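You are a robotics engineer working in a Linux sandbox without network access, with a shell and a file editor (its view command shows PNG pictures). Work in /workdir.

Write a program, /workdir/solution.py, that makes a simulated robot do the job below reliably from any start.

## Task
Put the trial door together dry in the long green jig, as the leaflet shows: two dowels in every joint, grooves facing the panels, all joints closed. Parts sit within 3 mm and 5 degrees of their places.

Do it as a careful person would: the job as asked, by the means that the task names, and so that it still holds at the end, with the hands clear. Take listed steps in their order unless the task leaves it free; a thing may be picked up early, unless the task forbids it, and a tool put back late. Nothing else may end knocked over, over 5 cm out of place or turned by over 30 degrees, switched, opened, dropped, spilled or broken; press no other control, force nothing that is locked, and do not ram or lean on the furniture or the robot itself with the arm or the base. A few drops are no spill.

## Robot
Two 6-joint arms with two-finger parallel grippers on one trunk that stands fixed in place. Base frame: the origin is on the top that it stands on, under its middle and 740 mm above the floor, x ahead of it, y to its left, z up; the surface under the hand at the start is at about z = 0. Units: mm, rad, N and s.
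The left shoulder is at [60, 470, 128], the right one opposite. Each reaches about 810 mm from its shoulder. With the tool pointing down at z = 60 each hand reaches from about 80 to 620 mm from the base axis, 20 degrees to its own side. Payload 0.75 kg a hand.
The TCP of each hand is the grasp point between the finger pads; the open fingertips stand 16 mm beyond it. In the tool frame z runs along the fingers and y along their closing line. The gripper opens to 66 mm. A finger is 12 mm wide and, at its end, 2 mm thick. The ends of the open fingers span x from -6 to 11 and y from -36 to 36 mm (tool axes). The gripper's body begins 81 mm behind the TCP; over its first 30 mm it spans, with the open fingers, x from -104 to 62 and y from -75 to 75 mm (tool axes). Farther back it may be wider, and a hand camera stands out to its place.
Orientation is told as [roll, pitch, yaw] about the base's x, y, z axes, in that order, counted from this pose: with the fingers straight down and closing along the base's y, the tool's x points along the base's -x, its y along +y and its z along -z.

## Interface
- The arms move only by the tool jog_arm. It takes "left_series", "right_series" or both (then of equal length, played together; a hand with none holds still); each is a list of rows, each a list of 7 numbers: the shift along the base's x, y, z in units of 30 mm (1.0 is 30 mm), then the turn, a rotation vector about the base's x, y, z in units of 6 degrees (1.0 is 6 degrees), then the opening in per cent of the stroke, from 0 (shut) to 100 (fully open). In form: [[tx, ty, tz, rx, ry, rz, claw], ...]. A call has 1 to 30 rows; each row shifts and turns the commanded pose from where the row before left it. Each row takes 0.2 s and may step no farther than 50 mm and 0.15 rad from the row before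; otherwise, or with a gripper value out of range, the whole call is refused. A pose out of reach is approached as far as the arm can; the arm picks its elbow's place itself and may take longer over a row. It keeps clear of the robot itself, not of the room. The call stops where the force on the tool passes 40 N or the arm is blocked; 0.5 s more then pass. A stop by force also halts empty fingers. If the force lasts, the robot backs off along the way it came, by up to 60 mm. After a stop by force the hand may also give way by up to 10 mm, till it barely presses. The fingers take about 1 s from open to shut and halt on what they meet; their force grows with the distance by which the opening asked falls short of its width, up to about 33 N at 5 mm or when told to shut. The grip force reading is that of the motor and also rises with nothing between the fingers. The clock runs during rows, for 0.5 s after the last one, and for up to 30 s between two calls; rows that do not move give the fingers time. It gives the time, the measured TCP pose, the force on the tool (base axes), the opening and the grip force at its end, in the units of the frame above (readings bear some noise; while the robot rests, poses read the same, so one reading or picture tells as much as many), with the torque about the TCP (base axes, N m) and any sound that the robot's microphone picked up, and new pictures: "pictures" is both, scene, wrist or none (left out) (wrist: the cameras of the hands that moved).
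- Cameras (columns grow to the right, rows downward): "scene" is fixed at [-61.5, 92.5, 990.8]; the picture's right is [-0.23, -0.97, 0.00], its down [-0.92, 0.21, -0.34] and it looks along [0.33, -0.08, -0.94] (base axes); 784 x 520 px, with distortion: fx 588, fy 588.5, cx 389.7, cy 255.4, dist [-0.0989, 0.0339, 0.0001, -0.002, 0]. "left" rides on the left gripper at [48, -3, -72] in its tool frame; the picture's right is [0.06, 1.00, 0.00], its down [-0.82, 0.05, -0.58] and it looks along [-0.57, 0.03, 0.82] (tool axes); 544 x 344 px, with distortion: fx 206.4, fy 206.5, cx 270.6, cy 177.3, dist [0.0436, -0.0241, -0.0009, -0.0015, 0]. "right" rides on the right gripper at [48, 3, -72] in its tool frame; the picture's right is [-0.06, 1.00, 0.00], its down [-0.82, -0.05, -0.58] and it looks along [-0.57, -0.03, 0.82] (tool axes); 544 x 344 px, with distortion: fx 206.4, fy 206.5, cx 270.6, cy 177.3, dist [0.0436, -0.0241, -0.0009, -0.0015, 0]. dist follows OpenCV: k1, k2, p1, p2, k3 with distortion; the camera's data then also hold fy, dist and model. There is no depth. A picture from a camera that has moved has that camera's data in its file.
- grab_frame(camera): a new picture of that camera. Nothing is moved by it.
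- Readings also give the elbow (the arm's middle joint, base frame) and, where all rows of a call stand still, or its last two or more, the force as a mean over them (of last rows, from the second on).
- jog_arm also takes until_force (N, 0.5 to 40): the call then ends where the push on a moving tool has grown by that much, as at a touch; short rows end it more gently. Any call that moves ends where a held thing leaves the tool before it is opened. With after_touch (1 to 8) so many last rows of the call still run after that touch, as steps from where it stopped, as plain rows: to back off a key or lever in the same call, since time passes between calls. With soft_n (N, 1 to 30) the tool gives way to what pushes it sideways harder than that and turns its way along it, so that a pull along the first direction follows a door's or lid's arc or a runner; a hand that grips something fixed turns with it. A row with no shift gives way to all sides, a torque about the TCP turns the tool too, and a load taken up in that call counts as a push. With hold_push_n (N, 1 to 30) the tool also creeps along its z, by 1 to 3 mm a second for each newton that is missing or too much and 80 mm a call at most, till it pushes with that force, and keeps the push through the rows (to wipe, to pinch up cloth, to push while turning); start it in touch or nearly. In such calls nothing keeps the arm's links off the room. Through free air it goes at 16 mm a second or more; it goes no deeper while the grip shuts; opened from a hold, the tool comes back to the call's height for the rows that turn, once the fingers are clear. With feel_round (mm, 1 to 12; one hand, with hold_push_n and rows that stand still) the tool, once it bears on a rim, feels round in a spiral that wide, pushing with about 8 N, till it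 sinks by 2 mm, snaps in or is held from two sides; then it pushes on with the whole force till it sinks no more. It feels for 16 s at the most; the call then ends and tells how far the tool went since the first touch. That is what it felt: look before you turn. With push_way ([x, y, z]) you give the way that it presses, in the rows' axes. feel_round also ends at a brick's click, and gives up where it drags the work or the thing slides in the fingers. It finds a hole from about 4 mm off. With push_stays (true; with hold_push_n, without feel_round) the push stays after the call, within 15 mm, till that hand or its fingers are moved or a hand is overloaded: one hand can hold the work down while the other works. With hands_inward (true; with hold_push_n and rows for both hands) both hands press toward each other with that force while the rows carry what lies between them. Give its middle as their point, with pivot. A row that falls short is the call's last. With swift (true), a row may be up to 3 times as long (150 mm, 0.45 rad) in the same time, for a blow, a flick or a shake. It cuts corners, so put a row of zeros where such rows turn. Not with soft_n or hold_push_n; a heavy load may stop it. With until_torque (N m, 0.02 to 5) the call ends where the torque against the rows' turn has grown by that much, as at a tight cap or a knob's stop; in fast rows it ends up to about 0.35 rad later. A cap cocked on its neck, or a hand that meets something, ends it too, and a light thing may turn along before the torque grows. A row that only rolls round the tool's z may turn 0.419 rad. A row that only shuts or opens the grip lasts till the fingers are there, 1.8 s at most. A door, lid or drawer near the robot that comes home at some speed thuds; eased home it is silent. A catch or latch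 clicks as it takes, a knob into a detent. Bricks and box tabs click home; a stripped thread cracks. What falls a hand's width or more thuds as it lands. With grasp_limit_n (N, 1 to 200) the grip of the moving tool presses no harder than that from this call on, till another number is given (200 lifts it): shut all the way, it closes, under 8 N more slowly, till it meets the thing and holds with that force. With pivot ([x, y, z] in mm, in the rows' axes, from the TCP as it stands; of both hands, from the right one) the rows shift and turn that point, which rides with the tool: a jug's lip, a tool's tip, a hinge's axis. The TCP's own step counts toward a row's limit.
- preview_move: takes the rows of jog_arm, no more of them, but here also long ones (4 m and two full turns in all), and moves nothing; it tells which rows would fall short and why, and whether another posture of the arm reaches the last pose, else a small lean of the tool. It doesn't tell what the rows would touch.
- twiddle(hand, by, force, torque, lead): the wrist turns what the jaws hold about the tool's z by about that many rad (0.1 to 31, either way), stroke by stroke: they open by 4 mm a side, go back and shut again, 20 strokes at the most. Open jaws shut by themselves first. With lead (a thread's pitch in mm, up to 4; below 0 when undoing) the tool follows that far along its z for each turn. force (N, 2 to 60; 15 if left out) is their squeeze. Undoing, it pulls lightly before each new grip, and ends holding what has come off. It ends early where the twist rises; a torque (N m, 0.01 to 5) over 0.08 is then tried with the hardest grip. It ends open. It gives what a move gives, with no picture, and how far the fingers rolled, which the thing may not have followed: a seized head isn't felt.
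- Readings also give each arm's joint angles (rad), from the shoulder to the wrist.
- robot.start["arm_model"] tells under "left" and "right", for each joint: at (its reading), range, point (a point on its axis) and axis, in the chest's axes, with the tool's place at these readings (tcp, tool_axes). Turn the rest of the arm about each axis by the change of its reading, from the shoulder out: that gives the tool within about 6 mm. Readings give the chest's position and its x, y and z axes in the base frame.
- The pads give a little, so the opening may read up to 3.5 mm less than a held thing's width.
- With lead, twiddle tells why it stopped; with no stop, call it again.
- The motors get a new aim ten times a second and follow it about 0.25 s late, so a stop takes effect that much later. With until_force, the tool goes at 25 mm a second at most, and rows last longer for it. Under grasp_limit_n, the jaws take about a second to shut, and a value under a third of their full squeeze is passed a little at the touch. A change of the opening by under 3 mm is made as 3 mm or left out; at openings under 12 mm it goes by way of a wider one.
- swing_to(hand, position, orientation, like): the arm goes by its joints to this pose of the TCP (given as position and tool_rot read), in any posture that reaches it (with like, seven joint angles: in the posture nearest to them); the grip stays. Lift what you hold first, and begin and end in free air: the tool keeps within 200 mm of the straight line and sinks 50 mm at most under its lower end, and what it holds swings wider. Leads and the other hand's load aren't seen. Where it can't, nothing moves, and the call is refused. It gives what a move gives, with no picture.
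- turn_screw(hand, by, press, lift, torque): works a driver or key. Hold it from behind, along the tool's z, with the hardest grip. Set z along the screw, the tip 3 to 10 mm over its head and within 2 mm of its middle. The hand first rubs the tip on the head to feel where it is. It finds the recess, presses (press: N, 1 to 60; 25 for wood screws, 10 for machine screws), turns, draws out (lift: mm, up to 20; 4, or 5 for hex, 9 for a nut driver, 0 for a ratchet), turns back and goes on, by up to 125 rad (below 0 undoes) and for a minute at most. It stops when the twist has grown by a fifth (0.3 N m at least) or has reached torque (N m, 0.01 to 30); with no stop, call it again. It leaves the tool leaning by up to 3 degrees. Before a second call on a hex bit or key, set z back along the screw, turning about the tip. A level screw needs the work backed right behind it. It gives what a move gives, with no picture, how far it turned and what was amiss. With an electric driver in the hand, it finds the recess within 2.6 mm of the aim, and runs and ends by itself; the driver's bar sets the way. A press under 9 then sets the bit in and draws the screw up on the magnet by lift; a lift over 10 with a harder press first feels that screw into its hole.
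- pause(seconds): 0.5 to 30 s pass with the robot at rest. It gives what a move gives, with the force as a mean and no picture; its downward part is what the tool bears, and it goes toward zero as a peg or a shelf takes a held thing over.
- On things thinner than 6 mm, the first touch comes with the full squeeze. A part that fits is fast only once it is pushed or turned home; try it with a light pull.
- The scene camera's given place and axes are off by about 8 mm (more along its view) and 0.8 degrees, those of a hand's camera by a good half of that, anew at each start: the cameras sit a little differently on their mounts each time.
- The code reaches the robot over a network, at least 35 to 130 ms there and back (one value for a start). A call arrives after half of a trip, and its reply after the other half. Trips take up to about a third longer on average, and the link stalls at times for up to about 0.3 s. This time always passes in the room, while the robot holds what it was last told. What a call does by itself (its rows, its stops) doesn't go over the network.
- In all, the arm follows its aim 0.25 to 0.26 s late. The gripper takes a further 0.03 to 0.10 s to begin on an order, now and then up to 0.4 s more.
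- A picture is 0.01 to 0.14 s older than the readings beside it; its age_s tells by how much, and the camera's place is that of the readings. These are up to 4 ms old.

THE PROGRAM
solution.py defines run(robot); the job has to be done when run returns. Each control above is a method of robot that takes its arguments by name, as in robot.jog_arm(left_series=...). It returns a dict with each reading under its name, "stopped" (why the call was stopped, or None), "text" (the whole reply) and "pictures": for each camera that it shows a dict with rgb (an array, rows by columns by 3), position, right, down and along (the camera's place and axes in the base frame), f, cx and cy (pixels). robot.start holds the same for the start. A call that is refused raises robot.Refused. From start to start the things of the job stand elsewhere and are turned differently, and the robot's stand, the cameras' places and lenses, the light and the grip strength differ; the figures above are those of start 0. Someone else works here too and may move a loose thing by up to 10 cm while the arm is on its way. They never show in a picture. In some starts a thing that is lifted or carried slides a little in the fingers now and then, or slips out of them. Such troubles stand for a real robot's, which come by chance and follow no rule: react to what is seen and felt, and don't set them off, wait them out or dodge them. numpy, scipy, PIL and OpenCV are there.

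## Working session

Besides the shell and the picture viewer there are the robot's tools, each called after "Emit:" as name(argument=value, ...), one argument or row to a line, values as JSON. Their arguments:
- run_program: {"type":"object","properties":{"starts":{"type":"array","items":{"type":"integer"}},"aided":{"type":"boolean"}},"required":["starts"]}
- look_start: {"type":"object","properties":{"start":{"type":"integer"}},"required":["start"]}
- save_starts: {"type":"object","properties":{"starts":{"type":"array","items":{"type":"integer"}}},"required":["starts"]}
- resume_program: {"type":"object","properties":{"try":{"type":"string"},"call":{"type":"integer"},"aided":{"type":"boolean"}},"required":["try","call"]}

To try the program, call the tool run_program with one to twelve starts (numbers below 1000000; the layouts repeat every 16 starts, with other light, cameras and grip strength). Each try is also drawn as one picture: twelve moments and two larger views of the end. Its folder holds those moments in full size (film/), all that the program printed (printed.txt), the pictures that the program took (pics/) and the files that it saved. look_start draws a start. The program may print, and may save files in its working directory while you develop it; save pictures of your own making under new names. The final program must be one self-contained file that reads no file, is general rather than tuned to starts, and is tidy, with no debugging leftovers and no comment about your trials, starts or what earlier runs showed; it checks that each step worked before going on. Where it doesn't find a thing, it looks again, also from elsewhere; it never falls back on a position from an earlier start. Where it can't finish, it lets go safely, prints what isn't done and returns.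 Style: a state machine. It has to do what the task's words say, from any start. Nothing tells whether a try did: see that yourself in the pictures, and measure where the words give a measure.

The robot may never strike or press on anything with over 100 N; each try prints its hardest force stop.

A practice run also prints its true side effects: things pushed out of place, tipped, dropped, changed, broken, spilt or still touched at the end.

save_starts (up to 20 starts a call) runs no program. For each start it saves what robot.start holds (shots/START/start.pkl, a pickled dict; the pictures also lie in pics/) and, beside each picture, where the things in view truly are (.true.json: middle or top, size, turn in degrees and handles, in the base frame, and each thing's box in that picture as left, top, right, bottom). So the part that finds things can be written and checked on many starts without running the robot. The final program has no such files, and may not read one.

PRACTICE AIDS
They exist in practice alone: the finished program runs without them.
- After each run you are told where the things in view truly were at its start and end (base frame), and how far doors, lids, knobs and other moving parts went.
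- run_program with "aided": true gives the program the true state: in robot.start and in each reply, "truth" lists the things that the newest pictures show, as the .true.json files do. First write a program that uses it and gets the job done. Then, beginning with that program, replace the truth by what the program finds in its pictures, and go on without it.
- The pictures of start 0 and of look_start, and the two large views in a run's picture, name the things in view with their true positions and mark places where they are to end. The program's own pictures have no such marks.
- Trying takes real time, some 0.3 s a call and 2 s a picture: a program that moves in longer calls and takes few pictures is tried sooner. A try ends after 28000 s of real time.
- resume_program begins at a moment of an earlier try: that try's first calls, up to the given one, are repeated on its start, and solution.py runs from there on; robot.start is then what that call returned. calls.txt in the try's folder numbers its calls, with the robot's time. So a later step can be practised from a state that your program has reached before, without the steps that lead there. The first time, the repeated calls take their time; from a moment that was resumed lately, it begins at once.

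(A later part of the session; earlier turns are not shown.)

```bash
cd /workdir && sed -n 1,420p src/f_job.py
```

```text
# ----------------------------------------------------------------------------------- the job

HOME = {"left": pose((350, 460, 300), pointing(-45)), "right": pose((340, -540, 300), pointing(60))}
SLIDE_HEIGHT = {STILE: 27.0, MUNTIN: 27.0, PANEL: 36.0}  # at which a part passes over the dowels to its neighbour
APPROACH = 13.0  # the gap up to which a part is carried before it is aimed by sight
ENGAGED = 3.3  # how far aside from its seat a part may be with the panel still in the groove

# How far a part is likely to shift and turn, in its own axes: in the fingers between two looks, and off its seat.
HELD_PLAY = np.array([0.003, 0.12, 0.2, 0.003, 1e-4, 1e-4])
RACKED_PLAY = (0.2, 0.2, 0.3, 0.005, 0.005, 1e-4)
SEATED_PLAY = {LOWER_RAIL: (0.2, 0.5, 0.05, 1e-4, 1e-4, 3e-4), DOWEL: (0.1, 0.1, 0.5, 0.01, 0.01, 1e-4),
               STILE: (0.15, 0.15, 0.25, 0.005, 0.008, 0.004), MUNTIN: (0.15, 0.15, 0.25, 0.005, 0.008, 0.004),
               PANEL: (0.3, 1, 0.4, 0.003, 0.008, 0.003), UPPER_RAIL: (1.2, 0.6, 0.8, 0.004, 0.008, 0.004)}

# The state that mends it when a state goes wrong, and how often a state is entered for one piece at the most.
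REMEDIES = {"take_stock": "survey", "choose": "search", "reach": "search", "grasp": "let_go", "hoist": "carry",
            "slide": "back_off", "zip": "back_off", "poise": "back_off", "lower": "lift", "thread": "lift",
            "push": "lift", "press": "revisit", "check": "regrip", "regrip": "let_go", "straighten": "let_go",
            "give_up": "withdraw", "withdraw": "retire", "retire": "report"}
PATIENCE = {"zip": 12, "back_off": 12, "poise": 30, "lower": 30, "lift": 30, "check": 14}

# Where the left hand looks round from, counted from the jig's middle, with heading and tilt.  The right mirrors it.
OUTLOOKS = (((-40, 170, 260), 0, 0), ((60, 290, 290), -90, 0), ((-10, 170, 270), 50, 0), ((-80, 130, 140), 0, 20),
            ((-30, 150, 120), -70, 0), ((0, 170, 200), -90, 30), ((110, 190, 260), -20, 0))


class Piece:
    """A place in the door: what goes there, on which piece it sits and where, and which hand puts it there."""

    def __init__(self, name, shape, hand, support, seat, sideways=0):
        self.name, self.shape, self.hand, self.support, self.seat = name, shape, hand, support, seat
        self.sideways = sideways  # it is slid in from its own +y (1) or -y (-1), so that groove and panel meet
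        self.body = self.grip = None
        self.entry = {LOWER_RAIL: JIG_TOP - JIG_FLOOR, PANEL: GROOVE_DEEP, UPPER_RAIL: DOWEL_LONG - UPRIGHT_BORE,
                      DOWEL: support and support.shape.size[2] - seat[2, 3]}.get(shape, DOWEL_LONG - RAIL_BORE)

    def dowel_in(self, *shapes):
        return self.shape is DOWEL and self.support.shape in shapes


def next_aim(misses, spread):
    """The offset from its seat at which a part is likeliest to enter, after it has not at these."""
    offsets = np.mgrid[-16:17, -16:17, -8:9].reshape(3, -1).T * np.divide(spread, 4)
    odds = (1 + norm(offsets / spread, axis=1) ** 2 / 3) ** -2.5
    for miss in misses:
        odds *= 1 - 0.85 * np.exp(-norm(offsets - miss, axis=1) ** 2 / 1.5)
    return offsets[odds.argmax()]


def leaflet(jig, offset):
    """The pieces in the leaflet's order.  Where that is free, it suits a jig that stands so far to the left."""
    rail = Piece("bottom rail", LOWER_RAIL, "left", jig, pose(JIG_FLOOR * Z))
    groove = RAIL_HIGH - GROOVE_DEEP
    filling = [Piece("right stile", STILE, "left", rail, pose((0, JOINTS[2], RAIL_HIGH))),
               Piece("right panel", PANEL, "right", rail, pose((0, JOINTS[2] / 2, groove))),
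               Piece("muntin", MUNTIN, "left", rail, pose((0, JOINTS[1], RAIL_HIGH))),
               Piece("left panel", PANEL, "right", rail, pose((0, JOINTS[0] / 2, groove))),
               Piece("left stile", STILE, "left", rail, pose((0, JOINTS[0], RAIL_HIGH)) @ HALF_TURN)]
    lower, upper = [], []
    for upright in filling[::-2]:
        for y in sorted(upright.seat[1, 3] + HOLES, key=lambda y: abs(offset + y)):
            bore, hand = pose((0, y, RAIL_HIGH)), "left" if offset + y > 0 else "right"
            lower.append(Piece("dowel under the " + upright.name, DOWEL, hand, rail, raised(bore, -RAIL_BORE)))
            upper.append(Piece("dowel in the " + upright.name, DOWEL, hand, upright,
                               inv(upright.seat) @ raised(bore, UPRIGHT_LONG - UPRIGHT_BORE)))
    top = Piece("top rail", UPPER_RAIL, "right", rail, pose((RAIL_HIGH + UPRIGHT_LONG) * Z))
    way = -1 if offset > 25 else 1
    for piece in filling[::way][1:]:
        piece.sideways = way * round(piece.seat[1, 1])
    return [rail, *lower, *filling[::way], *upper, top]


class Job:
    """The state machine.  Each state is a method that returns the name of the next one."""

    def __init__(self, robot):
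        self.rig = Rig(robot)
        self.world = self.rig.world
        self.state, self.trouble, self.visits = "survey", None, Counter()
        self.todo, self.done, self.misses, self.pictures, self.watched = [], [], [], [], {}
        self.jig = self.rack = self.piece = self.part = self.source = self.hand = None

    def run(self):
        while self.state:
            self.visits[self.state] += 1
            if self.visits[self.state] > PATIENCE.get(self.state, 7):
                self.state = "give_up"
            if self.state != 'take_stock': save(self, '%s %s t=%.0f' % (self.state, self.piece and self.piece.name, self.rig.reply['time_s']))
            try:
                self.state = getattr(self, self.state)()
            except (Trouble, self.rig.robot.Refused) as trouble:
                log('TROUBLE', self.state, trouble)
                lost = self.holding() and not self.pinched()
                self.state, self.trouble = "let_go" if lost else REMEDIES.get(self.state, self.state), str(trouble)

    # -- looking

    def outlooks(self, hand):
        """The poses to look round from; each time that they are used again they differ."""
        middle, side = self.world.place(self.jig)[:3, 3] * (1, 1, 0), SIDE[hand]
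        again = (0, 1, -1)[(self.visits["survey"] + self.visits["search"] - 1) % 3]
        return [pose(middle + np.multiply(place, (1, side, 1)) + 15 * again * X, pointing((heading + 10 * again) * side, tilt))
                for place, heading, tilt in OUTLOOKS]

    def look(self, cameras, seated=()):
        """Takes pictures, and fits the jig, the rack and these seated bodies to them."""
        pictures = [self.rig.picture(camera) for camera in cameras]
        shares = [agreement(self.world, pictures, body) for body in (self.jig, self.rack)]
        shares += [self.refit(pictures, body) for body in seated]
        log('  look', np.round(shares, 2))
        return pictures

    def refit(self, pictures, body):
        """Fits a seated body, which may have been pushed a little.  Tells the share of its outline that is found."""
        spread, steady = np.divide(SEATED_PLAY[body.shape], 4), body.shape in (LOWER_RAIL, DOWEL)
        if body is not self.part and not steady:
            spread *= (1, 1, 0, 1, 1, 0.3) if body.shape is PANEL else (1, 0, 0, 0.1, 1, 0.1)
        return track(self.world, pictures, body, spread, steady=steady)

    def watch(self, hand, target, other_poses):
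        """Puts a hand's camera where it sees a point from the front, out of the other arm's way."""
        world, side = self.world, SIDE[hand]
        space = Space(self.rig, hand, other_poses=[world.tool(OTHER[hand]), *other_poses], opening=66.0)
        last, there = self.watched.get(hand, (np.inf, None))
        if norm(target - last) < 30 and span(world.tool(hand), there) < 15 and space.room(there) > 10:
            return
        views = product((180, 210, 250, 300, 360), (45, 33, 57, 22, 70, 12), (72, 60, 82, 48), (12, 21, 34))
        for distance, swing, slant, dip in sorted(views, key=lambda v: abs(np.subtract(v, (0, 45, 72, 0))) @ (1, 2, 2, 3)):
            heading = (swing - 90) * side
            sight, axes = pointing(heading, slant)[:, 2] * distance, pointing(heading, slant - dip)
            T = pose(target - sight - axes @ world.mount[hand].value[:3, 3], axes)
            if space.room(T, 5) > 20 and world.cast(target - sight, sight[None])[0][0] > 1 - 45 / distance:
                log('  watch', hand, distance, swing, slant, dip)
                self.rig.arms[hand].opening, self.watched[hand] = 66.0, (target, T)
                return self.rig.travel(hand, T)
        raise Trouble("there is no place to watch from")

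    def make_way(self, hand, poses):
        """Sends the other arm home if it is in the way of these poses."""
        other = OTHER[hand]
        if Space(self.rig, other, floor=0.0, ignore=self.world.bodies, other_poses=poses).room(self.world.tool(other)) < 15:
            self.rig.travel(other, HOME[other])

    # -- the piece in hand

    def seat(self, piece=None):
        piece = piece or self.piece
        return self.world.place(piece.support.body) @ piece.seat

    def ajar(self, aside, height, angle):
        """The part's pose so far aside from its seat and over it, with its top leaning away from its neighbour."""
        side = self.piece.sideways
        return self.seat() @ pose((0, side * aside, height)) @ turn(-angle * side * X, self.lip())

    def mouth(self):
        """The seat that the part is aimed at.  An upright's top is kept free; the top rail goes with the door's lean."""
        if self.piece.shape is not UPPER_RAIL:
            return self.ajar(0, 0.5, 1.5 * DEG) if self.piece.shape in UPRIGHTS else self.seat()
        leans = [apply(self.world.place(p.body) - self.seat(p), UPRIGHT_LONG * Z) for p in self.done if p.shape in UPRIGHTS]
        return pose(np.median(leans, 0) * X) @ self.seat()

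    def hover(self, gap):
        """The part's pose at a gap from where it first meets the door."""
        if self.piece.sideways:
            return self.ajar(gap + 4, SLIDE_HEIGHT[self.piece.shape] + 2, 3.5 * DEG)
        return self.ajar(0, self.piece.entry + gap, 0)

    def poised(self):
        """The pose from which the shoulder alone lowers the part to where it is likeliest to enter the door."""
        piece, way = self.piece, self.rig.effects(self.hand, self.in_tool())[:, 1]
        gap = np.clip(self.height() - piece.entry, 4, 5.5)
        sunk, half = 3.5 if piece.dowel_in(LOWER_RAIL) else 0.5, piece.shape.size[1] / 2
        guided = piece.sideways and piece.shape is not PANEL
        x, y, ends = next_aim(self.misses, (0.6, 1.3, 0.1) if guided else (1, 1, half / 250))
        aim = shifted(self.mouth(), np.array([x, y, piece.entry - sunk, 0, 0, ends / half]))
        aim = shifted(aim, way / way[2] * (gap + sunk))
        play = np.array([0, 2, 0, DEG, 0, 0]) * (piece.shape is PANEL)  # a panel is left as the groove holds it
        return shifted(aim, np.clip(difference(self.world.place(self.part), aim), -play, play))

    def lip(self):
        """The point of the part that first meets the door."""
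        return -self.piece.sideways * self.piece.shape.size[1] / 2 * Y

    def in_tool(self, point=(0, 0, 0)):
        return apply(self.part.place.value, point)

    def pinch(self):
        """The point of the part that lies between the fingers."""
        return apply(inv(self.world.place(self.part)) @ self.world.tool(self.hand), FINGERTIP - 7 * Z) * (0, 1, 1)

    def neighbours(self):
        """The seated bodies round the present piece's place, from the bottom up."""
        piece = self.piece
        return [p.body for p in self.done if p is not piece and (p.shape, piece.shape) != (DOWEL, DOWEL)
                and abs((inv(self.seat()) @ self.seat(p))[1, 3]) < (p.shape.size[1] + piece.shape.size[1]) / 2 + 20]

    def miss(self, goal, point=(0, 0, 0)):
        """By how much a point of the part, and its axes, are off a pose, in the jig's axes."""
        off = difference(self.world.place(self.part) @ pose(point), goal @ pose(point))
        return (off.reshape(2, 3) @ self.world.place(self.jig)[:3, :3]).ravel()

    def height(self):
        return self.miss(self.seat())[2]

    def aside(self, height=0.0):
        """How far the part's leading edge, at a height on it, is short of its place at its neighbour."""
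        return self.piece.sideways * apply(inv(self.seat()) @ self.world.place(self.part), height * Z)[1]

    def plumb(self):
        """The part's pose if it stood as high as it does in a door that is plumb."""
        support = self.piece.support
        return raised(self.seat(support) @ self.piece.seat if support.support else self.seat(), self.height())

    def lean(self):
        return self.miss(self.plumb(), self.piece.shape.size[2] * Z)[0]

    def holding(self):
        return self.part is not None and self.part.bearer == self.hand

    def pinched(self):
        return abs(self.rig.width(self.hand) - self.piece.shape.size[0] + 1) < 2.2

    def tool_for(self, place):
        return place @ inv(self.part.place.value)

    def look_at_door(self):
        """Fits the seated part and its neighbours, from both hands."""
        share = self.refit(self.look([OTHER[self.hand], self.hand], self.neighbours()), self.part)
        log('  look door', round(share, 2)); save(self)
        return share

    def look_at_load(self, slack=1.0, alone=False):
        """Fits the held part, which may have slid in the fingers."""
        if not self.pinched():
            raise Trouble("the part has left the hand")
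        pictures = self.look([self.hand]) if alone else self.look([OTHER[self.hand], self.hand], self.neighbours())
        share = track(self.world, pictures, self.part, slack * HELD_PLAY, self.pinch())
        log('  look load', round(share, 2)); save(self)
        if self.piece.shape is UPPER_RAIL: log('  tops', [apply(self.world.place(p.body) - self.seat(p), UPRIGHT_LONG * Z) for p in self.done if p.shape in (STILE, MUNTIN)])

    def nudge(self, goal, point, limits):
        """Moves the part unseen till it should be within limits of a pose."""
        for attempt in range(8):
            if (np.abs(self.miss(goal(), point)) < np.multiply(limits, 1 + 0.06 * attempt)).all():
                return
            self.rig.nudge(self.hand, self.tool_for(goal()), self.in_tool(point), limits)
            log('   nudge', fd(self.miss(goal(), point)))

    def settle(self, goal, point, leeway):
        """Moves the part till it is seen near a pose, which is reckoned anew after each look."""
        _, long, high = self.piece.shape.size
        limits = np.r_[leeway, 1.5, np.minimum((min(3 / long, 2.5 / high), 2.5 / high, 1.1 / long), 0.025)]
        for attempt in range(5):
            self.nudge(goal, point, limits)
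            self.look_at_load()
            log('  align', fd(self.miss(goal(), point)))
            if (np.abs(self.miss(goal(), point)) < limits * (1.2 + 0.15 * attempt)).all():
                return
        if norm(self.miss(goal(), point)[:2]) > 2.5:
            raise Trouble("the part cannot be brought into line")

    def close_on(self, place):
        """Grips the part, taking it to be at this place."""
        rig, world, hand = self.rig, self.world, self.hand
        rig.bring(hand, place @ self.piece.grip, FINGERTIP, (0.8, 0.8, 1))
        rig.jaws(hand, 0.0)
        log('  width', rig.width(hand), rig.reply[hand + '_gripper_force'])
        if not self.pinched():
            raise Trouble("the fingers did not close on the part")
        held, pinch = inv(world.tool(hand)) @ world.place(self.part), self.pinch()
        held = turn(np.cross(held[:3, 0], Y * np.sign(held[1, 0])), apply(held, pinch)) @ held
        held[1, 3] -= apply(held, pinch)[1]
        world.put(self.part, hand, held, (0.3, 0.4, 0.4, 0.01, 0.01, 0.008), pinch)

    def grip_top(self):
        """Closes the fingers on the seated part's top, where it would be if the part stood plumb."""
        self.attend()
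        top, place = self.piece.shape.size[2] * Z, self.plumb()
        axes = self.overhead(self.hand)[:3, :3]
        self.piece.grip = inv(place) @ pose(apply(place, top - 12 * Z), axes) @ pose(-FINGERTIP)
        self.rig.jaws(self.hand, min(self.piece.shape.size[0] + 20 + 2 * abs(self.lean()), 66))
        self.rig.go(self.hand, raised(place @ self.piece.grip, 20), step=10)
        self.close_on(place)

    def choose_grip(self, hand, sources):
        """One of the part's poses, and a pose of the tool in its axes that suits it there and at its seat."""
        shape, side = self.piece.shape, SIDE[hand]
        places = self.hover(APPROACH), *(self.ajar(0, up, 0) for up in (9 * (shape in UPRIGHTS), SLIDE_HEIGHT.get(shape, 0)))
        space = Space(self.rig, hand, 5.0, [self.part], [HOME[OTHER[hand]]], shape.size[0] + 16)
        facing = HALF_TURN if self.seat()[0, 0] < 0 else np.eye(4)
        depths = {DOWEL: (11,), LOWER_RAIL: (13,), UPPER_RAIL: (20, 16, 12)}.get(shape, (28, 24, 20, 16, 12))
        offsets = [y for y in (0, 5, -5, 15, 30, 40, 46) if abs(y) < max(shape.size[1] / 2 - 12, 1)]
        best, least = (None, None), np.inf
        for depth, offset, tilt in product(depths, offsets, range(0, 63, 3)):
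            cost = tilt + abs(offset) - depth
            grip = facing @ pose((0, offset * side, shape.size[2] - depth), pointing(-90 * side, tilt)) @ pose(-FINGERTIP)
            if cost >= least or (shape.distance(apply(grip, HAND_BALLS[:, :3])) < HAND_BALLS[:, 3] + 3).any():
                continue
            cost += 2 * max(46 - min(inverse(hand, place @ grip)[2] for place in places) / DEG, 0)
            later = min(space.room(place @ grip, 7) for place in places)
            for source in sources:
                room = min(later, *(space.room(raised(source @ grip, up), 4) for up in (0, 25, 50)))
                if room > -1 and cost + 4 * max(5 - room, 0) < least:
                    best, least = (source, grip), cost + 4 * max(5 - room, 0)
                    log('  grip', hand, depth, offset, tilt, round(room, 1), round(inverse(hand, places[0] @ grip)[2] / DEG))
        return best

    # -- states

    def survey(self):
        """Finds the jig and the rack, and learns the arms' errors while the hands look round."""
        rig, world = self.rig, self.world
        for hand in SIDE:
            if world.tool(hand)[2, 3] < 280:
                rig.play({hand: [raised(rig.arms[hand].aim, up) for up in (20, 40, 60)]})
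            rig.swing(hand, inverse(hand, HOME[hand]))
        pictures, world.bodies = [rig.picture(camera) for camera in ("scene", *SIDE)], []
        for shape, doubt in ((JIG, 5), (RACK, 30)):
            if not find_standing(world, pictures[:self.visits["survey"]], [shape], 1, (10, doubt, 3, 0.003, 0.003, 0.05)):
                raise Trouble("the jig or the dowel rack is not seen")
        self.jig, self.rack = fixed = list(world.bodies)
        for body in fixed:
            if world.place(body)[0, 0] < 0:
                world.turn_about(body)
        place, self.rack.shape = world.place(self.jig), FULL_RACK
        world.put(self.rack, self.jig, inv(place) @ world.place(self.rack), (2, 10, 2, 0.003, 0.003, 0.01))
        world.put(self.jig, None, place, (18, 18, 2, 0.003, 0.003, 0.02))
        for outlooks in zip(*map(self.outlooks, SIDE)):
            rig.follow({hand: rig.line(hand, [outlook]) for hand, outlook in zip(SIDE, outlooks)})
            pictures += [rig.picture(hand) for hand in SIDE]
        for views in (pictures[3::2], pictures[4::2]):
            world.see_fingers(views[0])
            score = calibrate(world, [world.mask(view) for view in views], fixed)
            log('calibrated', round(score, 2))
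            if score < 0.55:
                raise Trouble("a hand's camera does not find the jig")
        eye = world.scene.value[:3, 3]
        sights = [unit(T[:3, 3] - eye) for T in (place, world.place(self.jig))]
        world.scene.value = turn(np.cross(*sights), eye) @ world.scene.value
        world.fade(world.scene, 0.0, np.diag(np.square([8, 8, 14, 0.012, 0.012, 0.012])))
        self.pictures = [world.mask(picture) for picture in pictures if picture.told[2, 3] > 300]

        def shift_rack(count):  # the row of dowels also fits a place or two along
            self.rack.place.value = self.rack.place.value @ pose(count * RACK_PITCH * Y)
            return agreement(world, self.pictures[1:], self.rack, need=np.inf), count

        shift = world.best_of(shift_rack, range(-2, 3))
        score = calibrate(world, pictures[:1], fixed)
        log('rack', shift, 'scene', round(score, 2))
        rig.take(rig.reply)
        return "take_stock"

    def take_stock(self):
        """Finds the parts, and tells the rails apart by their bores and the uprights by their grooves."""
        rig, world, pictures = self.rig, self.world, self.pictures
        rails = find_standing(world, pictures, [UPPER_RAIL, LOWER_RAIL], 2)
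        uprights = find_standing(world, pictures, [ANY_UPRIGHT], 3)
        panels = find_standing(world, pictures, [PANEL], 2)
        if len(rails + uprights + panels) < 7:
            raise Trouble("not all parts are seen")
        floor = RAIL_HIGH - GROOVE_DEEP
        bores = [min(shade(world, pictures, rail, [(0, y + d, floor) for d in HOLES], 8 * Y) for y in JOINTS)
                 for rail in rails]
        rails[int(np.argmin(bores))].shape = LOWER_RAIL
        rig.take(rig.reply)
        top = np.mean([apply(world.place(body), UPRIGHT_LONG * Z) for body in uprights], 0)
        for place, heading, tilt in (((0, -45, 50), 60, 0), ((0, 10, 50), -90, 25)):
            rig.travel("left", pose(top + place, pointing(heading, tilt)))
            pictures.append(rig.picture("left"))
            world.observe(pictures[-1], self.jig)
        world.bodies = [body for body in world.bodies if body not in uprights]
        uprights = find_standing(world, pictures, [ANY_UPRIGHT], 3)
        if len(uprights) < 3:
            raise Trouble("not all uprights are seen")
        ends = np.array([[shade(world, pictures, body, [(0, y, UPRIGHT_LONG - z) for z in range(10, 100, 10)], 4.5 * X)
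                          for y in (WIDE / 2, -WIDE / 2)] for body in uprights])
        log('bores', np.round(bores, 2), 'ends', np.round(ends, 2).tolist())
        for body, (ahead, behind) in zip(uprights, ends):
            body.shape = MUNTIN if max(ahead, behind) == ends.max(1).min() else STILE
            if behind < ahead:
                world.turn_about(body)
        rig.take(rig.reply)
        log('jig', fmt(world.place(self.jig)), [world.errors[h][0].value / DEG for h in SIDE])
        log('\n'.join('%s %s' % (b.shape.size, fmt(inv(world.place(self.jig)) @ world.place(b))) for b in world.bodies[1:]))
        self.rack.shape, self.pictures = RACK, []
        for y, *_ in FULL_RACK.pegs:
            world.add(DOWEL, pose((0, y, RACK_FLOOR)), RACKED_PLAY, self.rack)
        jig = Piece("jig", JIG, None, None, np.eye(4))
        jig.body = self.jig
        self.visits, self.todo = Counter(), leaflet(jig, world.place(self.jig)[1, 3])
        return "choose"

    def choose(self):
        """Picks the next piece, a part for it, and the way to grip that part."""
        world = self.world
        if not self.todo:
            return "retire"
        self.piece = piece = self.todo[0]
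        self.part, self.hand = piece.body, piece.hand
        if piece.body:
            return "revisit"
        spare = [b for b in world.bodies if b.shape is piece.shape and b.bearer in (None, self.rack)]
        if not spare:
            return "search"
        self.part = max(spare, key=lambda b: world.place(b)[:3, 1] @ self.seat()[:3, 1] if piece.shape is STILE else
                        world.place(b)[1, 3] * (SIDE[piece.hand] if piece.shape is DOWEL else 1))
        self.source = source = world.place(self.part)
        sources = [source] + [source @ HALF_TURN] * (piece.shape is not STILE)
        for hand in (piece.hand, OTHER[piece.hand]):
            source, piece.grip = self.choose_grip(hand, sources)
            if source is not None:
                if source is not sources[0]:
                    world.turn_about(self.part)
                self.source, self.hand, piece.hand = source, hand, hand
                return "reach"
        raise Trouble("there is no way to grip the part")

    def reach(self):
        """Brings the open hand over the part and looks at it from close by."""
```

```bash
cd /workdir && sed -n 421,840p src/f_job.py
```

```text
        rig, world, hand, part, grip = self.rig, self.world, self.hand, self.part, self.piece.grip
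        self.make_way(hand, [raised(world.place(part) @ grip, up) for up in (0, 60)] + [self.hover(APPROACH) @ grip])
        rig.arms[hand].opening = part.shape.size[0] + 16
        rig.travel(hand, raised(world.place(part) @ grip, 45))
        play = {DOWEL: (0.01, 0.01, 0.01, 1e-4, 1e-4, 0), PANEL: (0.5, 0.3, 0.3, 0.001, 0.004, 0.004)}
        share = track(world, self.look([hand]), part, play.get(part.shape, (0.3, 0.3, 0.05, 3e-4, 0.001, 0.002)))
        log('  look part', round(share, 2)); save(self)
        if share < 0.55 and part.shape is not DOWEL:
            raise Trouble("the part is not where it was")
        return "grasp"

    def grasp(self):
        self.source = self.world.place(self.part)
        self.close_on(self.source)
        return "hoist"

    def hoist(self):
        """Lifts the part straight out of its holder, and clear of the leaflet."""
        rig, hand = self.rig, self.hand
        start, space = self.world.tool(hand), Space(rig, hand)
        for up in range(55, 200, 15):
            if space.gaps(raised(start, up))[:len(FIXTURES)].min() > 10 or space.room(raised(start, up + 15)) < -100:
                break
        rig.go(hand, raised(start, 36), step=6)
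        rig.go(hand, raised(start, up))
        self.look_at_load(2, alone=True)
        log('  held', up, fd(difference(self.piece.grip @ self.part.place.value, np.eye(4))))
        return "carry"

    def carry(self):
        """Takes the part to the door, and the other hand to where it can watch."""
        poses = [self.tool_for(self.hover(APPROACH)), self.tool_for(self.seat()), *self.covering()[1:]]
        self.make_way(self.hand, poses)
        self.rig.travel(self.hand, poses[0])
        self.rig.relax(self.hand)
        sight = -140 * SIDE[self.hand] * Y if self.piece.shape is UPPER_RAIL else self.lip() / 2
        self.watch(OTHER[self.hand], apply(self.hover(0), sight), poses)
        self.look_at_load(2)
        log('  held', fd(difference(self.piece.grip @ self.part.place.value, np.eye(4))))
        return "slide" if self.piece.sideways else "poise"

    def slide(self):
        """Slides the part's foot onto its neighbour, swaying till groove and panel meet."""
        self.settle(lambda: self.hover(5), self.lip(), (0.9, 1.5))
        self.shove(self.hover(-9), 0.25, 2.2 + self.visits["slide"])
        return "zip" if self.piece.shape is PANEL or self.aside() > 0.8 else "poise"

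    def zip(self):
        """Works the part's foot on into the groove, and lets its top follow."""
        rig, hand, shape = self.rig, self.hand, self.piece.shape
        for attempt in range(3):
            foot, top = np.maximum(self.aside() - (5, 2), (-4.5, -1))
            self.shove(self.ajar(foot, SLIDE_HEIGHT[shape], (top - foot) / 150), 0.5, 0.8 + attempt + self.visits["zip"])
            if self.aside() < 0.8:
                break
        if self.aside() > ENGAGED:
            raise Trouble("the panel does not find the groove")
        if shape is PANEL:
            rig.sweep(hand, rig.line(hand, [self.tool_for(self.ajar(0, GROOVE_DEEP + 5, 0))], step=1.5), self.in_tool())
        return "poise"

    def shove(self, goal, step, sway):
        """Moves the part slowly to a pose while its foot sways through the door, and looks how far it has got."""
        path = self.rig.line(self.hand, [self.tool_for(goal)], step)
        self.rig.sweep(self.hand, path, self.in_tool(self.lip()), (min(sway, 5.5), 0), pace=0.5)
        log('  slid blind', fd(self.miss(self.seat(), self.lip())), self.rig.force(self.hand))
        self.look_at_load(3)
        log('  slid', fd(self.miss(self.seat(), self.lip())), 'aside', round(self.aside(), 1), round(self.aside(150), 1))

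    def poise(self):
        """Aims the part at its seat."""
        leeways = {LOWER_RAIL: (0.8, 0.8), UPPER_RAIL: (0.4, 0.6), PANEL: (0.9, 1.5), DOWEL: (0.4, 0.4)}
        self.settle(self.poised, 0 * Z, leeways.get(self.piece.shape, (0.5, 0.5)))
        return "lower"

    def lower(self):
        """Lowers the part onto the door, and bears on it and rocks it there to make it enter."""
        rig, hand, piece = self.rig, self.hand, self.piece
        rig.sweep(hand, rig.sink(hand, self.in_tool(), self.height() - piece.entry + 3), self.in_tool())
        log('  lower', fd(self.miss(self.seat())), rig.force(hand))
        self.misses.append(self.miss(self.mouth())[[0, 1, 5]] * (1, 1, piece.shape.size[1] / 2))
        for sway, force in (((), 6), ((1.2, 1.2, DEG * (piece.shape is UPPER_RAIL)), 4.5)):
            rig.sweep(hand, rig.sink(hand, self.in_tool(), 0.5), self.in_tool(), sway, force)
            log('  lower', sway, fd(self.miss(self.seat())), rig.force(hand))
            if self.height() < piece.entry - 1.8:
                return "thread" if piece.shape is UPPER_RAIL else "push"
        raise Trouble("the part does not enter")

    def thread(self):
        """Moves the top rail to and fro along the door as it sinks, so that each pair of dowels meets its bores."""
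        rig, hand, share = self.rig, self.hand, np.linspace(0, 1, 113)[1:]
        swings = np.sin(16 * np.pi * share) * np.interp(share, (0, 0.15, 0.7, 1), (2, 5.5, 5.5, 1))
        heights = self.height() + 1.5 - 9 * share**2
        goals = [self.tool_for(self.seat() @ pose((0, y, z))) for y, z in zip(swings, heights)]
        rig.follow({hand: rig.line(hand, goals)})
        log('  threaded', fd(self.miss(self.seat())), rig.force(hand))
        rig.relax(hand)
        self.look_at_load(3)
        log('  seen', fd(self.miss(self.seat())))
        if not -3 < self.height() < self.piece.entry - 1.5:
            raise Trouble("the part does not enter")
        return "release"

    def push(self):
        """Pushes the part on till it sits or its dowels bite, and sees that it has not just slid in the fingers."""
        rig, hand, shape = self.rig, self.hand, self.piece.shape
        if shape is DOWEL:
            rig.sweep(hand, rig.sink(hand, FINGERTIP, 0.5), FINGERTIP, (), 8)
            rig.relax(hand)
            return "release"
        hold = Hold(rig, hand, FINGERTIP, self.tool_for(self.ajar(-(shape is PANEL), 0, 0)))
        for _ in range(7 if shape is LOWER_RAIL else 3):
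            before = self.height()
            rig.drive({hand: hold.stroke((0, 1.5), 6 if shape is PANEL else 8)})
            log('  pushed', fd(self.miss(self.seat())), hold.off(), rig.force(hand))
            if self.height() > before - 1 and norm(hold.off()[:2]) < 1.5:
                break
        rig.relax(hand)
        self.look_at_load(3)
        log('  seen', fd(self.miss(self.seat())))
        if not -3 < self.height() < self.piece.entry - 1 or min(self.aside(), self.aside(150)) > ENGAGED:
            raise Trouble("the part does not enter")
        if shape in UPRIGHTS:
            goal = raised(self.seat(), self.height())
            self.nudge(lambda: goal, self.pinch(), (1, 1, 3, 0.05, 0.05, 0.05))
        return "release"

    def release(self):
        rig, hand, piece = self.rig, self.hand, self.piece
        self.lodge(self.height())
        rig.jaws(hand, piece.shape.size[0] + 14)
        way = Z + 0.6 * SIDE[hand] * Y * (piece.shape is not DOWEL)
        rig.go(hand, pose(way * (piece.shape.size[2] + 18 - self.pinch()[2])) @ self.world.tool(hand), step=10)
        return "press" if piece.shape is DOWEL else "check"

    def press(self):
        """Presses the part home: with the palms where the door would rock away, else with the fingertips."""
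        if self.piece.shape is UPPER_RAIL:
            touches = self.straddle()
        else:
            self.attend()
            touches = [self.cover() if self.piece.dowel_in(*UPRIGHTS) else self.touch()]
        peek(self)
        try:
            self.bear_on(touches)
        finally:
            self.lift_off(touches)
        self.lodge(0)
        return "check"

    def lodge(self, height):
        """Takes the part to stand in the door at about this height over its seat."""
        piece = self.piece
        spread = SEATED_PLAY[piece.shape] + np.array([0, 0, 2, 0.005, 0.003, 0]) * (piece.shape is not DOWEL)
        self.world.put(self.part, piece.support.body, raised(piece.seat, max(height, 0)), spread)
        piece.body = self.part

    def overhead(self, hand):
        """The steepest pose in which a hand has its fingertips just over the seated part."""
        top = apply(raised(self.seat(), self.height() + 4), self.piece.shape.size[2] * Z)
        poses = [pose(top, pointing(-90 * SIDE[hand], tilt)) @ pose(-FINGERTIP) for tilt in range(0, 60, 3)]
        return next((T for T in poses if inverse(hand, T)[2] > 50 * DEG), poses[-1])

    def astride(self, hand, away=0.0):
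        """The pose in which a hand's palm lies on an end of the top rail, or is so far away from that end."""
        side, axes = SIDE[hand], self.seat()[:3, :3]
        top = apply(self.world.place(self.part), (0, (RAIL_LONG / 2 + away) * side, RAIL_HIGH + away / 8))
        return pose(top, axes @ pointing(-90 * side, 3 + away / 3)) @ pose(-PALM)

    def covering(self):
        """For a dowel in an upright: a rib of the palm, and the hand's pose when it has pressed the dowel home with it."""
        piece, side = self.piece, SIDE[self.hand]
        if not piece.dowel_in(*UPRIGHTS):
            return ()
        upright = self.seat(piece.support)
        top = upright @ piece.seat @ pose(DOWEL_LONG * Z, pointing(-90 * side))
        within_reach = inverse(self.hand, raised(top @ pose(-PALM_RIBS[0]), piece.entry))[2] > 42 * DEG
        rib = PALM_RIBS[0 if within_reach and (top - upright)[1, 3] * side > 0 else 1]
        return rib, top @ pose(-rib)

    def attend(self):
        """Brings the hand that reaches it most steeply over the seated part, and has the other watch."""
        rig, shape = self.rig, self.piece.shape
        goals = {hand: self.overhead(hand) for hand in ([self.hand] if shape is DOWEL else SIDE)}
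        self.hand = hand = min(goals, key=lambda hand: np.arccos(-goals[hand][2, 2]) + 10 * DEG * (hand != self.hand))
        if span(self.world.tool(hand), goals[hand]) > 45:
            poses = [raised(goals[hand], 20), raised(goals[hand], -25), *self.covering()[1:]]
            self.make_way(hand, poses)
            rig.arms[hand].opening = shape.size[0] + 20
            rig.travel(hand, poses[0])
            self.watch(OTHER[hand], apply(self.plumb(), shape.size[2] / 2 * Z), poses)
            self.look_at_door()

    def touch(self):
        """Sets the fingertips on the part; they stand apart on an upright, which would rock away."""
        rig, world, hand, piece = self.rig, self.world, self.hand, self.piece
        dowel, spot, axes = piece.shape is DOWEL, piece.shape.size[2] * Z, self.overhead(hand)[:3, :3]
        top = apply(raised(self.seat(), self.height()) if dowel else world.place(self.part), spot)
        opening, edge = (0.0, 3.5) if dowel else (7.0, 5.0)
        tip = FINGERTIP + X * min(-30 * axes[2, 0], edge)
        rig.jaws(hand, opening)
        way = rig.effects(hand, tip)[:3, 1]
        rig.bring(hand, pose(top + 4 * way / way[2], axes) @ pose(-tip), tip, (0.6, 0.8 if dowel else 1.5, 1.5))
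        rig.follow({hand: rig.sink(hand, tip, (apply(world.tool(hand), tip) - top)[2])})
        log('  touch', hand, round(tip[0], 1), rig.width(hand), apply(world.tool(hand), tip) - top)
        return Touch(rig, hand, tip, apply(self.seat(), spot)[2], self.miss(self.seat(), spot)[:2] * (not dowel))

    def cover(self):
        """Brings the palm over a dowel in an upright.  The fingers flank the upright, which keeps it plumb."""
        rig, hand, entry = self.rig, self.hand, self.piece.entry
        way_out = self.world.tool(hand)
        rig.jaws(hand, 56.0)
        rig.go(hand, raised(self.covering()[1], entry + 3), step=10)
        self.look([hand])
        rib, home = self.covering()
        log('  over', hand, rib[0], apply(self.world.tool(hand) - home, rib), rig.force(hand))
        rig.bring(hand, raised(home, entry), rib, (1, 0.8, 2))
        rig.jaws(hand, THICK + 1)
        log('  touch', hand, rib[0], rig.width(hand), apply(self.world.tool(hand) - home, rib))
        return Hold(rig, hand, rib, home, way_out)

    def straddle(self):
        """Lays both palms on the top rail.  The fingers flank the stiles, which keeps the open joints from buckling."""
        rig, world = self.rig, self.world
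        for hand in SIDE:
            rig.arms[hand].opening = 66.0
            rig.travel(hand, self.astride(hand, 85))
        self.look(SIDE, self.neighbours())
        rig.follow({hand: rig.line(hand, [raised(self.astride(hand, away), 7) for away in (30, 0)], 10) for hand in SIDE})
        for hand in SIDE:
            rig.jaws(hand, THICK + 1)
        peek(self)
        rig.follow({hand: rig.line(hand, [self.astride(hand)], 2) for hand in SIDE})
        log('  touch', 'both', *[(apply(world.tool(h) - self.astride(h), PALM), rig.force(h)) for h in SIDE])
        home = self.seat() @ inv(world.place(self.part))
        return [Hold(rig, hand, PALM, home @ self.astride(hand), self.astride(hand, 85)) for hand in SIDE]

    def bear_on(self, touches):
        """Presses harder and harder, swaying so that no dowel jams, till the part sinks no more near its seat."""
        shape, force, hardest = self.piece.shape, 10, min(25 + 3 * self.visits["press"], 31)
        sway = (0.8, 1.1) if shape is DOWEL else (0, 1.6)
        enough, rounds, creep = (25, 30, 0.2) if shape is UPPER_RAIL else (16, 20, 0.4)
        heights = np.array([touch.off()[2] for touch in touches])
        for _ in range(rounds):
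            before, eased = heights, 3 * np.clip(heights.max() - heights - 2.5, 0, 2)
            try:
                self.rig.drive({touch.hand: touch.stroke(sway, force - less) for touch, less in zip(touches, eased)})
            except Trouble:
                hardest = force - 3
            heights = np.array([touch.off()[2] for touch in touches])
            log('  press', force, np.round(sway, 2), *[(t.hand[0] + ' %s %s') % (t.off(), self.rig.force(t.hand).round()) for t in touches]); peek(self)
            if heights.min() < -3.5 or (heights - before).max() > 4:
                raise Trouble("the fingers have come off the part")
            low, sunk = heights.max() < 3.2, (before - heights).max()
            if low and sunk < creep and force >= min(enough, hardest):
                return
            if force < enough if low else sunk < 4:
                force += 4 if force < 18 else 3
            force = min(force, hardest)
            if shape is UPPER_RAIL:
                sway = (0, 1.6 if low or sunk > 0.7 else min(sway[1] + 0.4, 3.6))
        raise Trouble("the part does not go home")

    def lift_off(self, touches):
        """Eases the press and takes the fingertips off the part without dragging or pulling it."""
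        rig, height = self.rig, np.mean([touch.off()[2] for touch in touches])
        if -3.5 < height < self.height() + 4:
            rig.drive({touch.hand: touch.stroke((), 5) for touch in touches})
            self.lodge(height - 1)
        for touch in touches:
            rig.relax(touch.hand)
            log('  left at', touch.off(), rig.width(touch.hand))
            if touch.way_out is not None:
                rig.jaws(touch.hand, 66.0)
            elif rig.width(touch.hand) > rig.arms[touch.hand].opening + 1:
                rig.jaws(touch.hand, self.piece.shape.size[0] + 4)
        rig.follow({touch.hand: rig.sink(touch.hand, touch.tip, -8) for touch in touches})
        for touch in touches:
            clear = raised(self.world.tool(touch.hand), 12 + max(self.height() - height, 0))
            rig.go(touch.hand, clear if touch.way_out is None else touch.way_out, step=8)

    def revisit(self):
        """Brings both hands back to a piece that is already in the door."""
        if self.piece.shape is not UPPER_RAIL:
            self.attend()
        return "check"

    def check(self):
        """Measures how the part sits, and ticks the piece off if it is home and plumb."""
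        piece, shape = self.piece, self.piece.shape
        in_rail = piece.dowel_in(LOWER_RAIL)
        if shape is UPPER_RAIL:
            for hand in (self.hand, OTHER[self.hand]):
                self.watch(hand, apply(self.seat(), 140 * SIDE[hand] * Y), [])
        share = 1 if in_rail else self.look_at_door()
        off = self.miss(self.seat(), shape.size[2] * Z)
        log('  RESULT', piece.name, fd(off), round(share, 2), round(self.lean(), 1))
        if (share < 0.4 and shape is not DOWEL) or off[2] < -3.5:
            raise Trouble("the part is not seen in its place")
        if abs(self.lean()) > 8:
            self.trouble = "the door has tipped in the jig"
            return "straighten"
        if off[2] + abs(off[3]) * shape.size[1] / 2 > (3 if shape is PANEL else 1.8):
            self.trouble = "the part is not home"
            if shape in (LOWER_RAIL, PANEL) or (in_rail and abs(off[2] - 10.3) < 1.3):
                raise Trouble(self.trouble)
            return "press"
        if shape in (*UPRIGHTS, UPPER_RAIL) and max(abs(off[:2])) > 1.5 + 0.5 * self.visits["press"]:
            self.trouble = "the part leans"
            return "press"
        self.done.append(self.todo.pop(0))
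        self.visits, self.misses = Counter(), []
        rail = self.done[0]
        rail.seat[1, 3] = rail.body.place.value[1, 3]
        for seated in self.done:
            self.world.put(seated.body, seated.support.body, seated.seat.copy(), SEATED_PLAY[seated.shape])
        return "choose"

    def straighten(self):
        """Rights a door that has tipped in the jig, by shutting the fingers where its top belongs."""
        self.grip_top()
        return "release"

    # -- states that mend

    def lift(self):
        """Lifts the part just off the door, to be aimed anew."""
        self.rig.relax(self.hand)
        self.rig.go(self.hand, raised(self.world.tool(self.hand), self.piece.entry + 6 - self.height()), step=3)
        self.look_at_load(3)
        return "back_off" if self.visits["lift"] % 8 == 0 else "poise"

    def back_off(self):
        """Takes the part off the door the way it came, unless a groove would drag a panel along."""
        if self.piece.sideways and self.aside() < ENGAGED:
            return "zip"
        tool, goal = self.world.tool(self.hand), self.tool_for(self.hover(APPROACH))
        self.rig.go(self.hand, raised(tool, goal[2, 3] - tool[2, 3]), goal, step=4)
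        return "carry"

    def regrip(self):
        """Takes hold again of a part that sits amiss."""
        self.grip_top()
        return "lift"

    def let_go(self):
        """Opens the hand and draws it back."""
        rig, world, hand, piece = self.rig, self.world, self.hand, self.piece
        if piece.body and self.holding():
            return "release"
        rig.jaws(hand, piece.shape.size[0] + 20)
        rig.go(hand, raised(world.tool(hand), 90 if piece.body and piece.shape is UPPER_RAIL else 45), step=10)
        return "revisit" if piece.body else "search"

    def search(self):
        """Looks for the part anew, from more and more places; a dowel is found by its rack."""
        rig, world, shape, pictures, found = self.rig, self.world, self.piece.shape, [], []
        hole = (inv(world.place(self.rack)) @ self.source)[:3, 3]
        if self.part in world.bodies:
            world.bodies.remove(self.part)
        self.part = self.piece.body = None
        for outlooks in ((0, 1), (2, 6)):
            for hand in SIDE:
                for T in [self.outlooks(hand)[k] for k in outlooks] + [HOME[hand]]:
                    if Space(rig, hand, opening=66.0).room(T) > 20:
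                        rig.arms[hand].opening = 66.0
                        rig.travel(hand, T)
                        pictures.append(rig.picture(hand))
            pictures.append(rig.picture("scene"))
            if shape is not DOWEL:
                found = find_standing(world, pictures, [shape])
            elif track(world, pictures, self.rack, (0.5, 0.2, 0.1, 1e-4, 1e-4, 0.002)) > 0.5:
                found = [world.add(DOWEL, pose(hole), RACKED_PLAY, self.rack)]
            rig.take(rig.reply)
            if found:
                if shape is STILE and world.place(found[0])[:3, 1] @ self.source[:3, 1] < 0:
                    world.turn_about(found[0])
                return "choose"
        raise Trouble("the part cannot be found")

    # -- states that end

    def give_up(self):
        """Takes a part that is still in the hand back to where it came from."""
        rig, hand = self.rig, self.hand
        if self.holding() and not self.piece.body:
            goal = self.tool_for(self.source)
            rig.go(hand, raised(self.world.tool(hand), 20), step=5)
            self.make_way(hand, [goal, raised(goal, 60)])
            rig.travel(hand, raised(goal, 50))
            rig.bring(hand, raised(goal, 36), self.in_tool(), (0.6, 0.6, 2))
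            rig.go(hand, raised(goal, 1), step=3)
        return "withdraw"

    def withdraw(self):
        if self.holding():
            self.world.put(self.part, None, self.world.place(self.part), UNSURE)
            self.rig.jaws(self.hand, self.part.shape.size[0] + 16)
            self.rig.go(self.hand, raised(self.world.tool(self.hand), 45), step=10)
        return "retire"

    def retire(self):
        for hand in SIDE:
            self.rig.travel(hand, HOME[hand])
        return "report"

    def report(self):
        if self.done and not self.todo:
            print("The door is together.")
        else:
            print("Not done:", ", ".join(piece.name for piece in self.todo) or "the whole door", f"({self.trouble})")


def run(robot):
    Job(robot).run()
```

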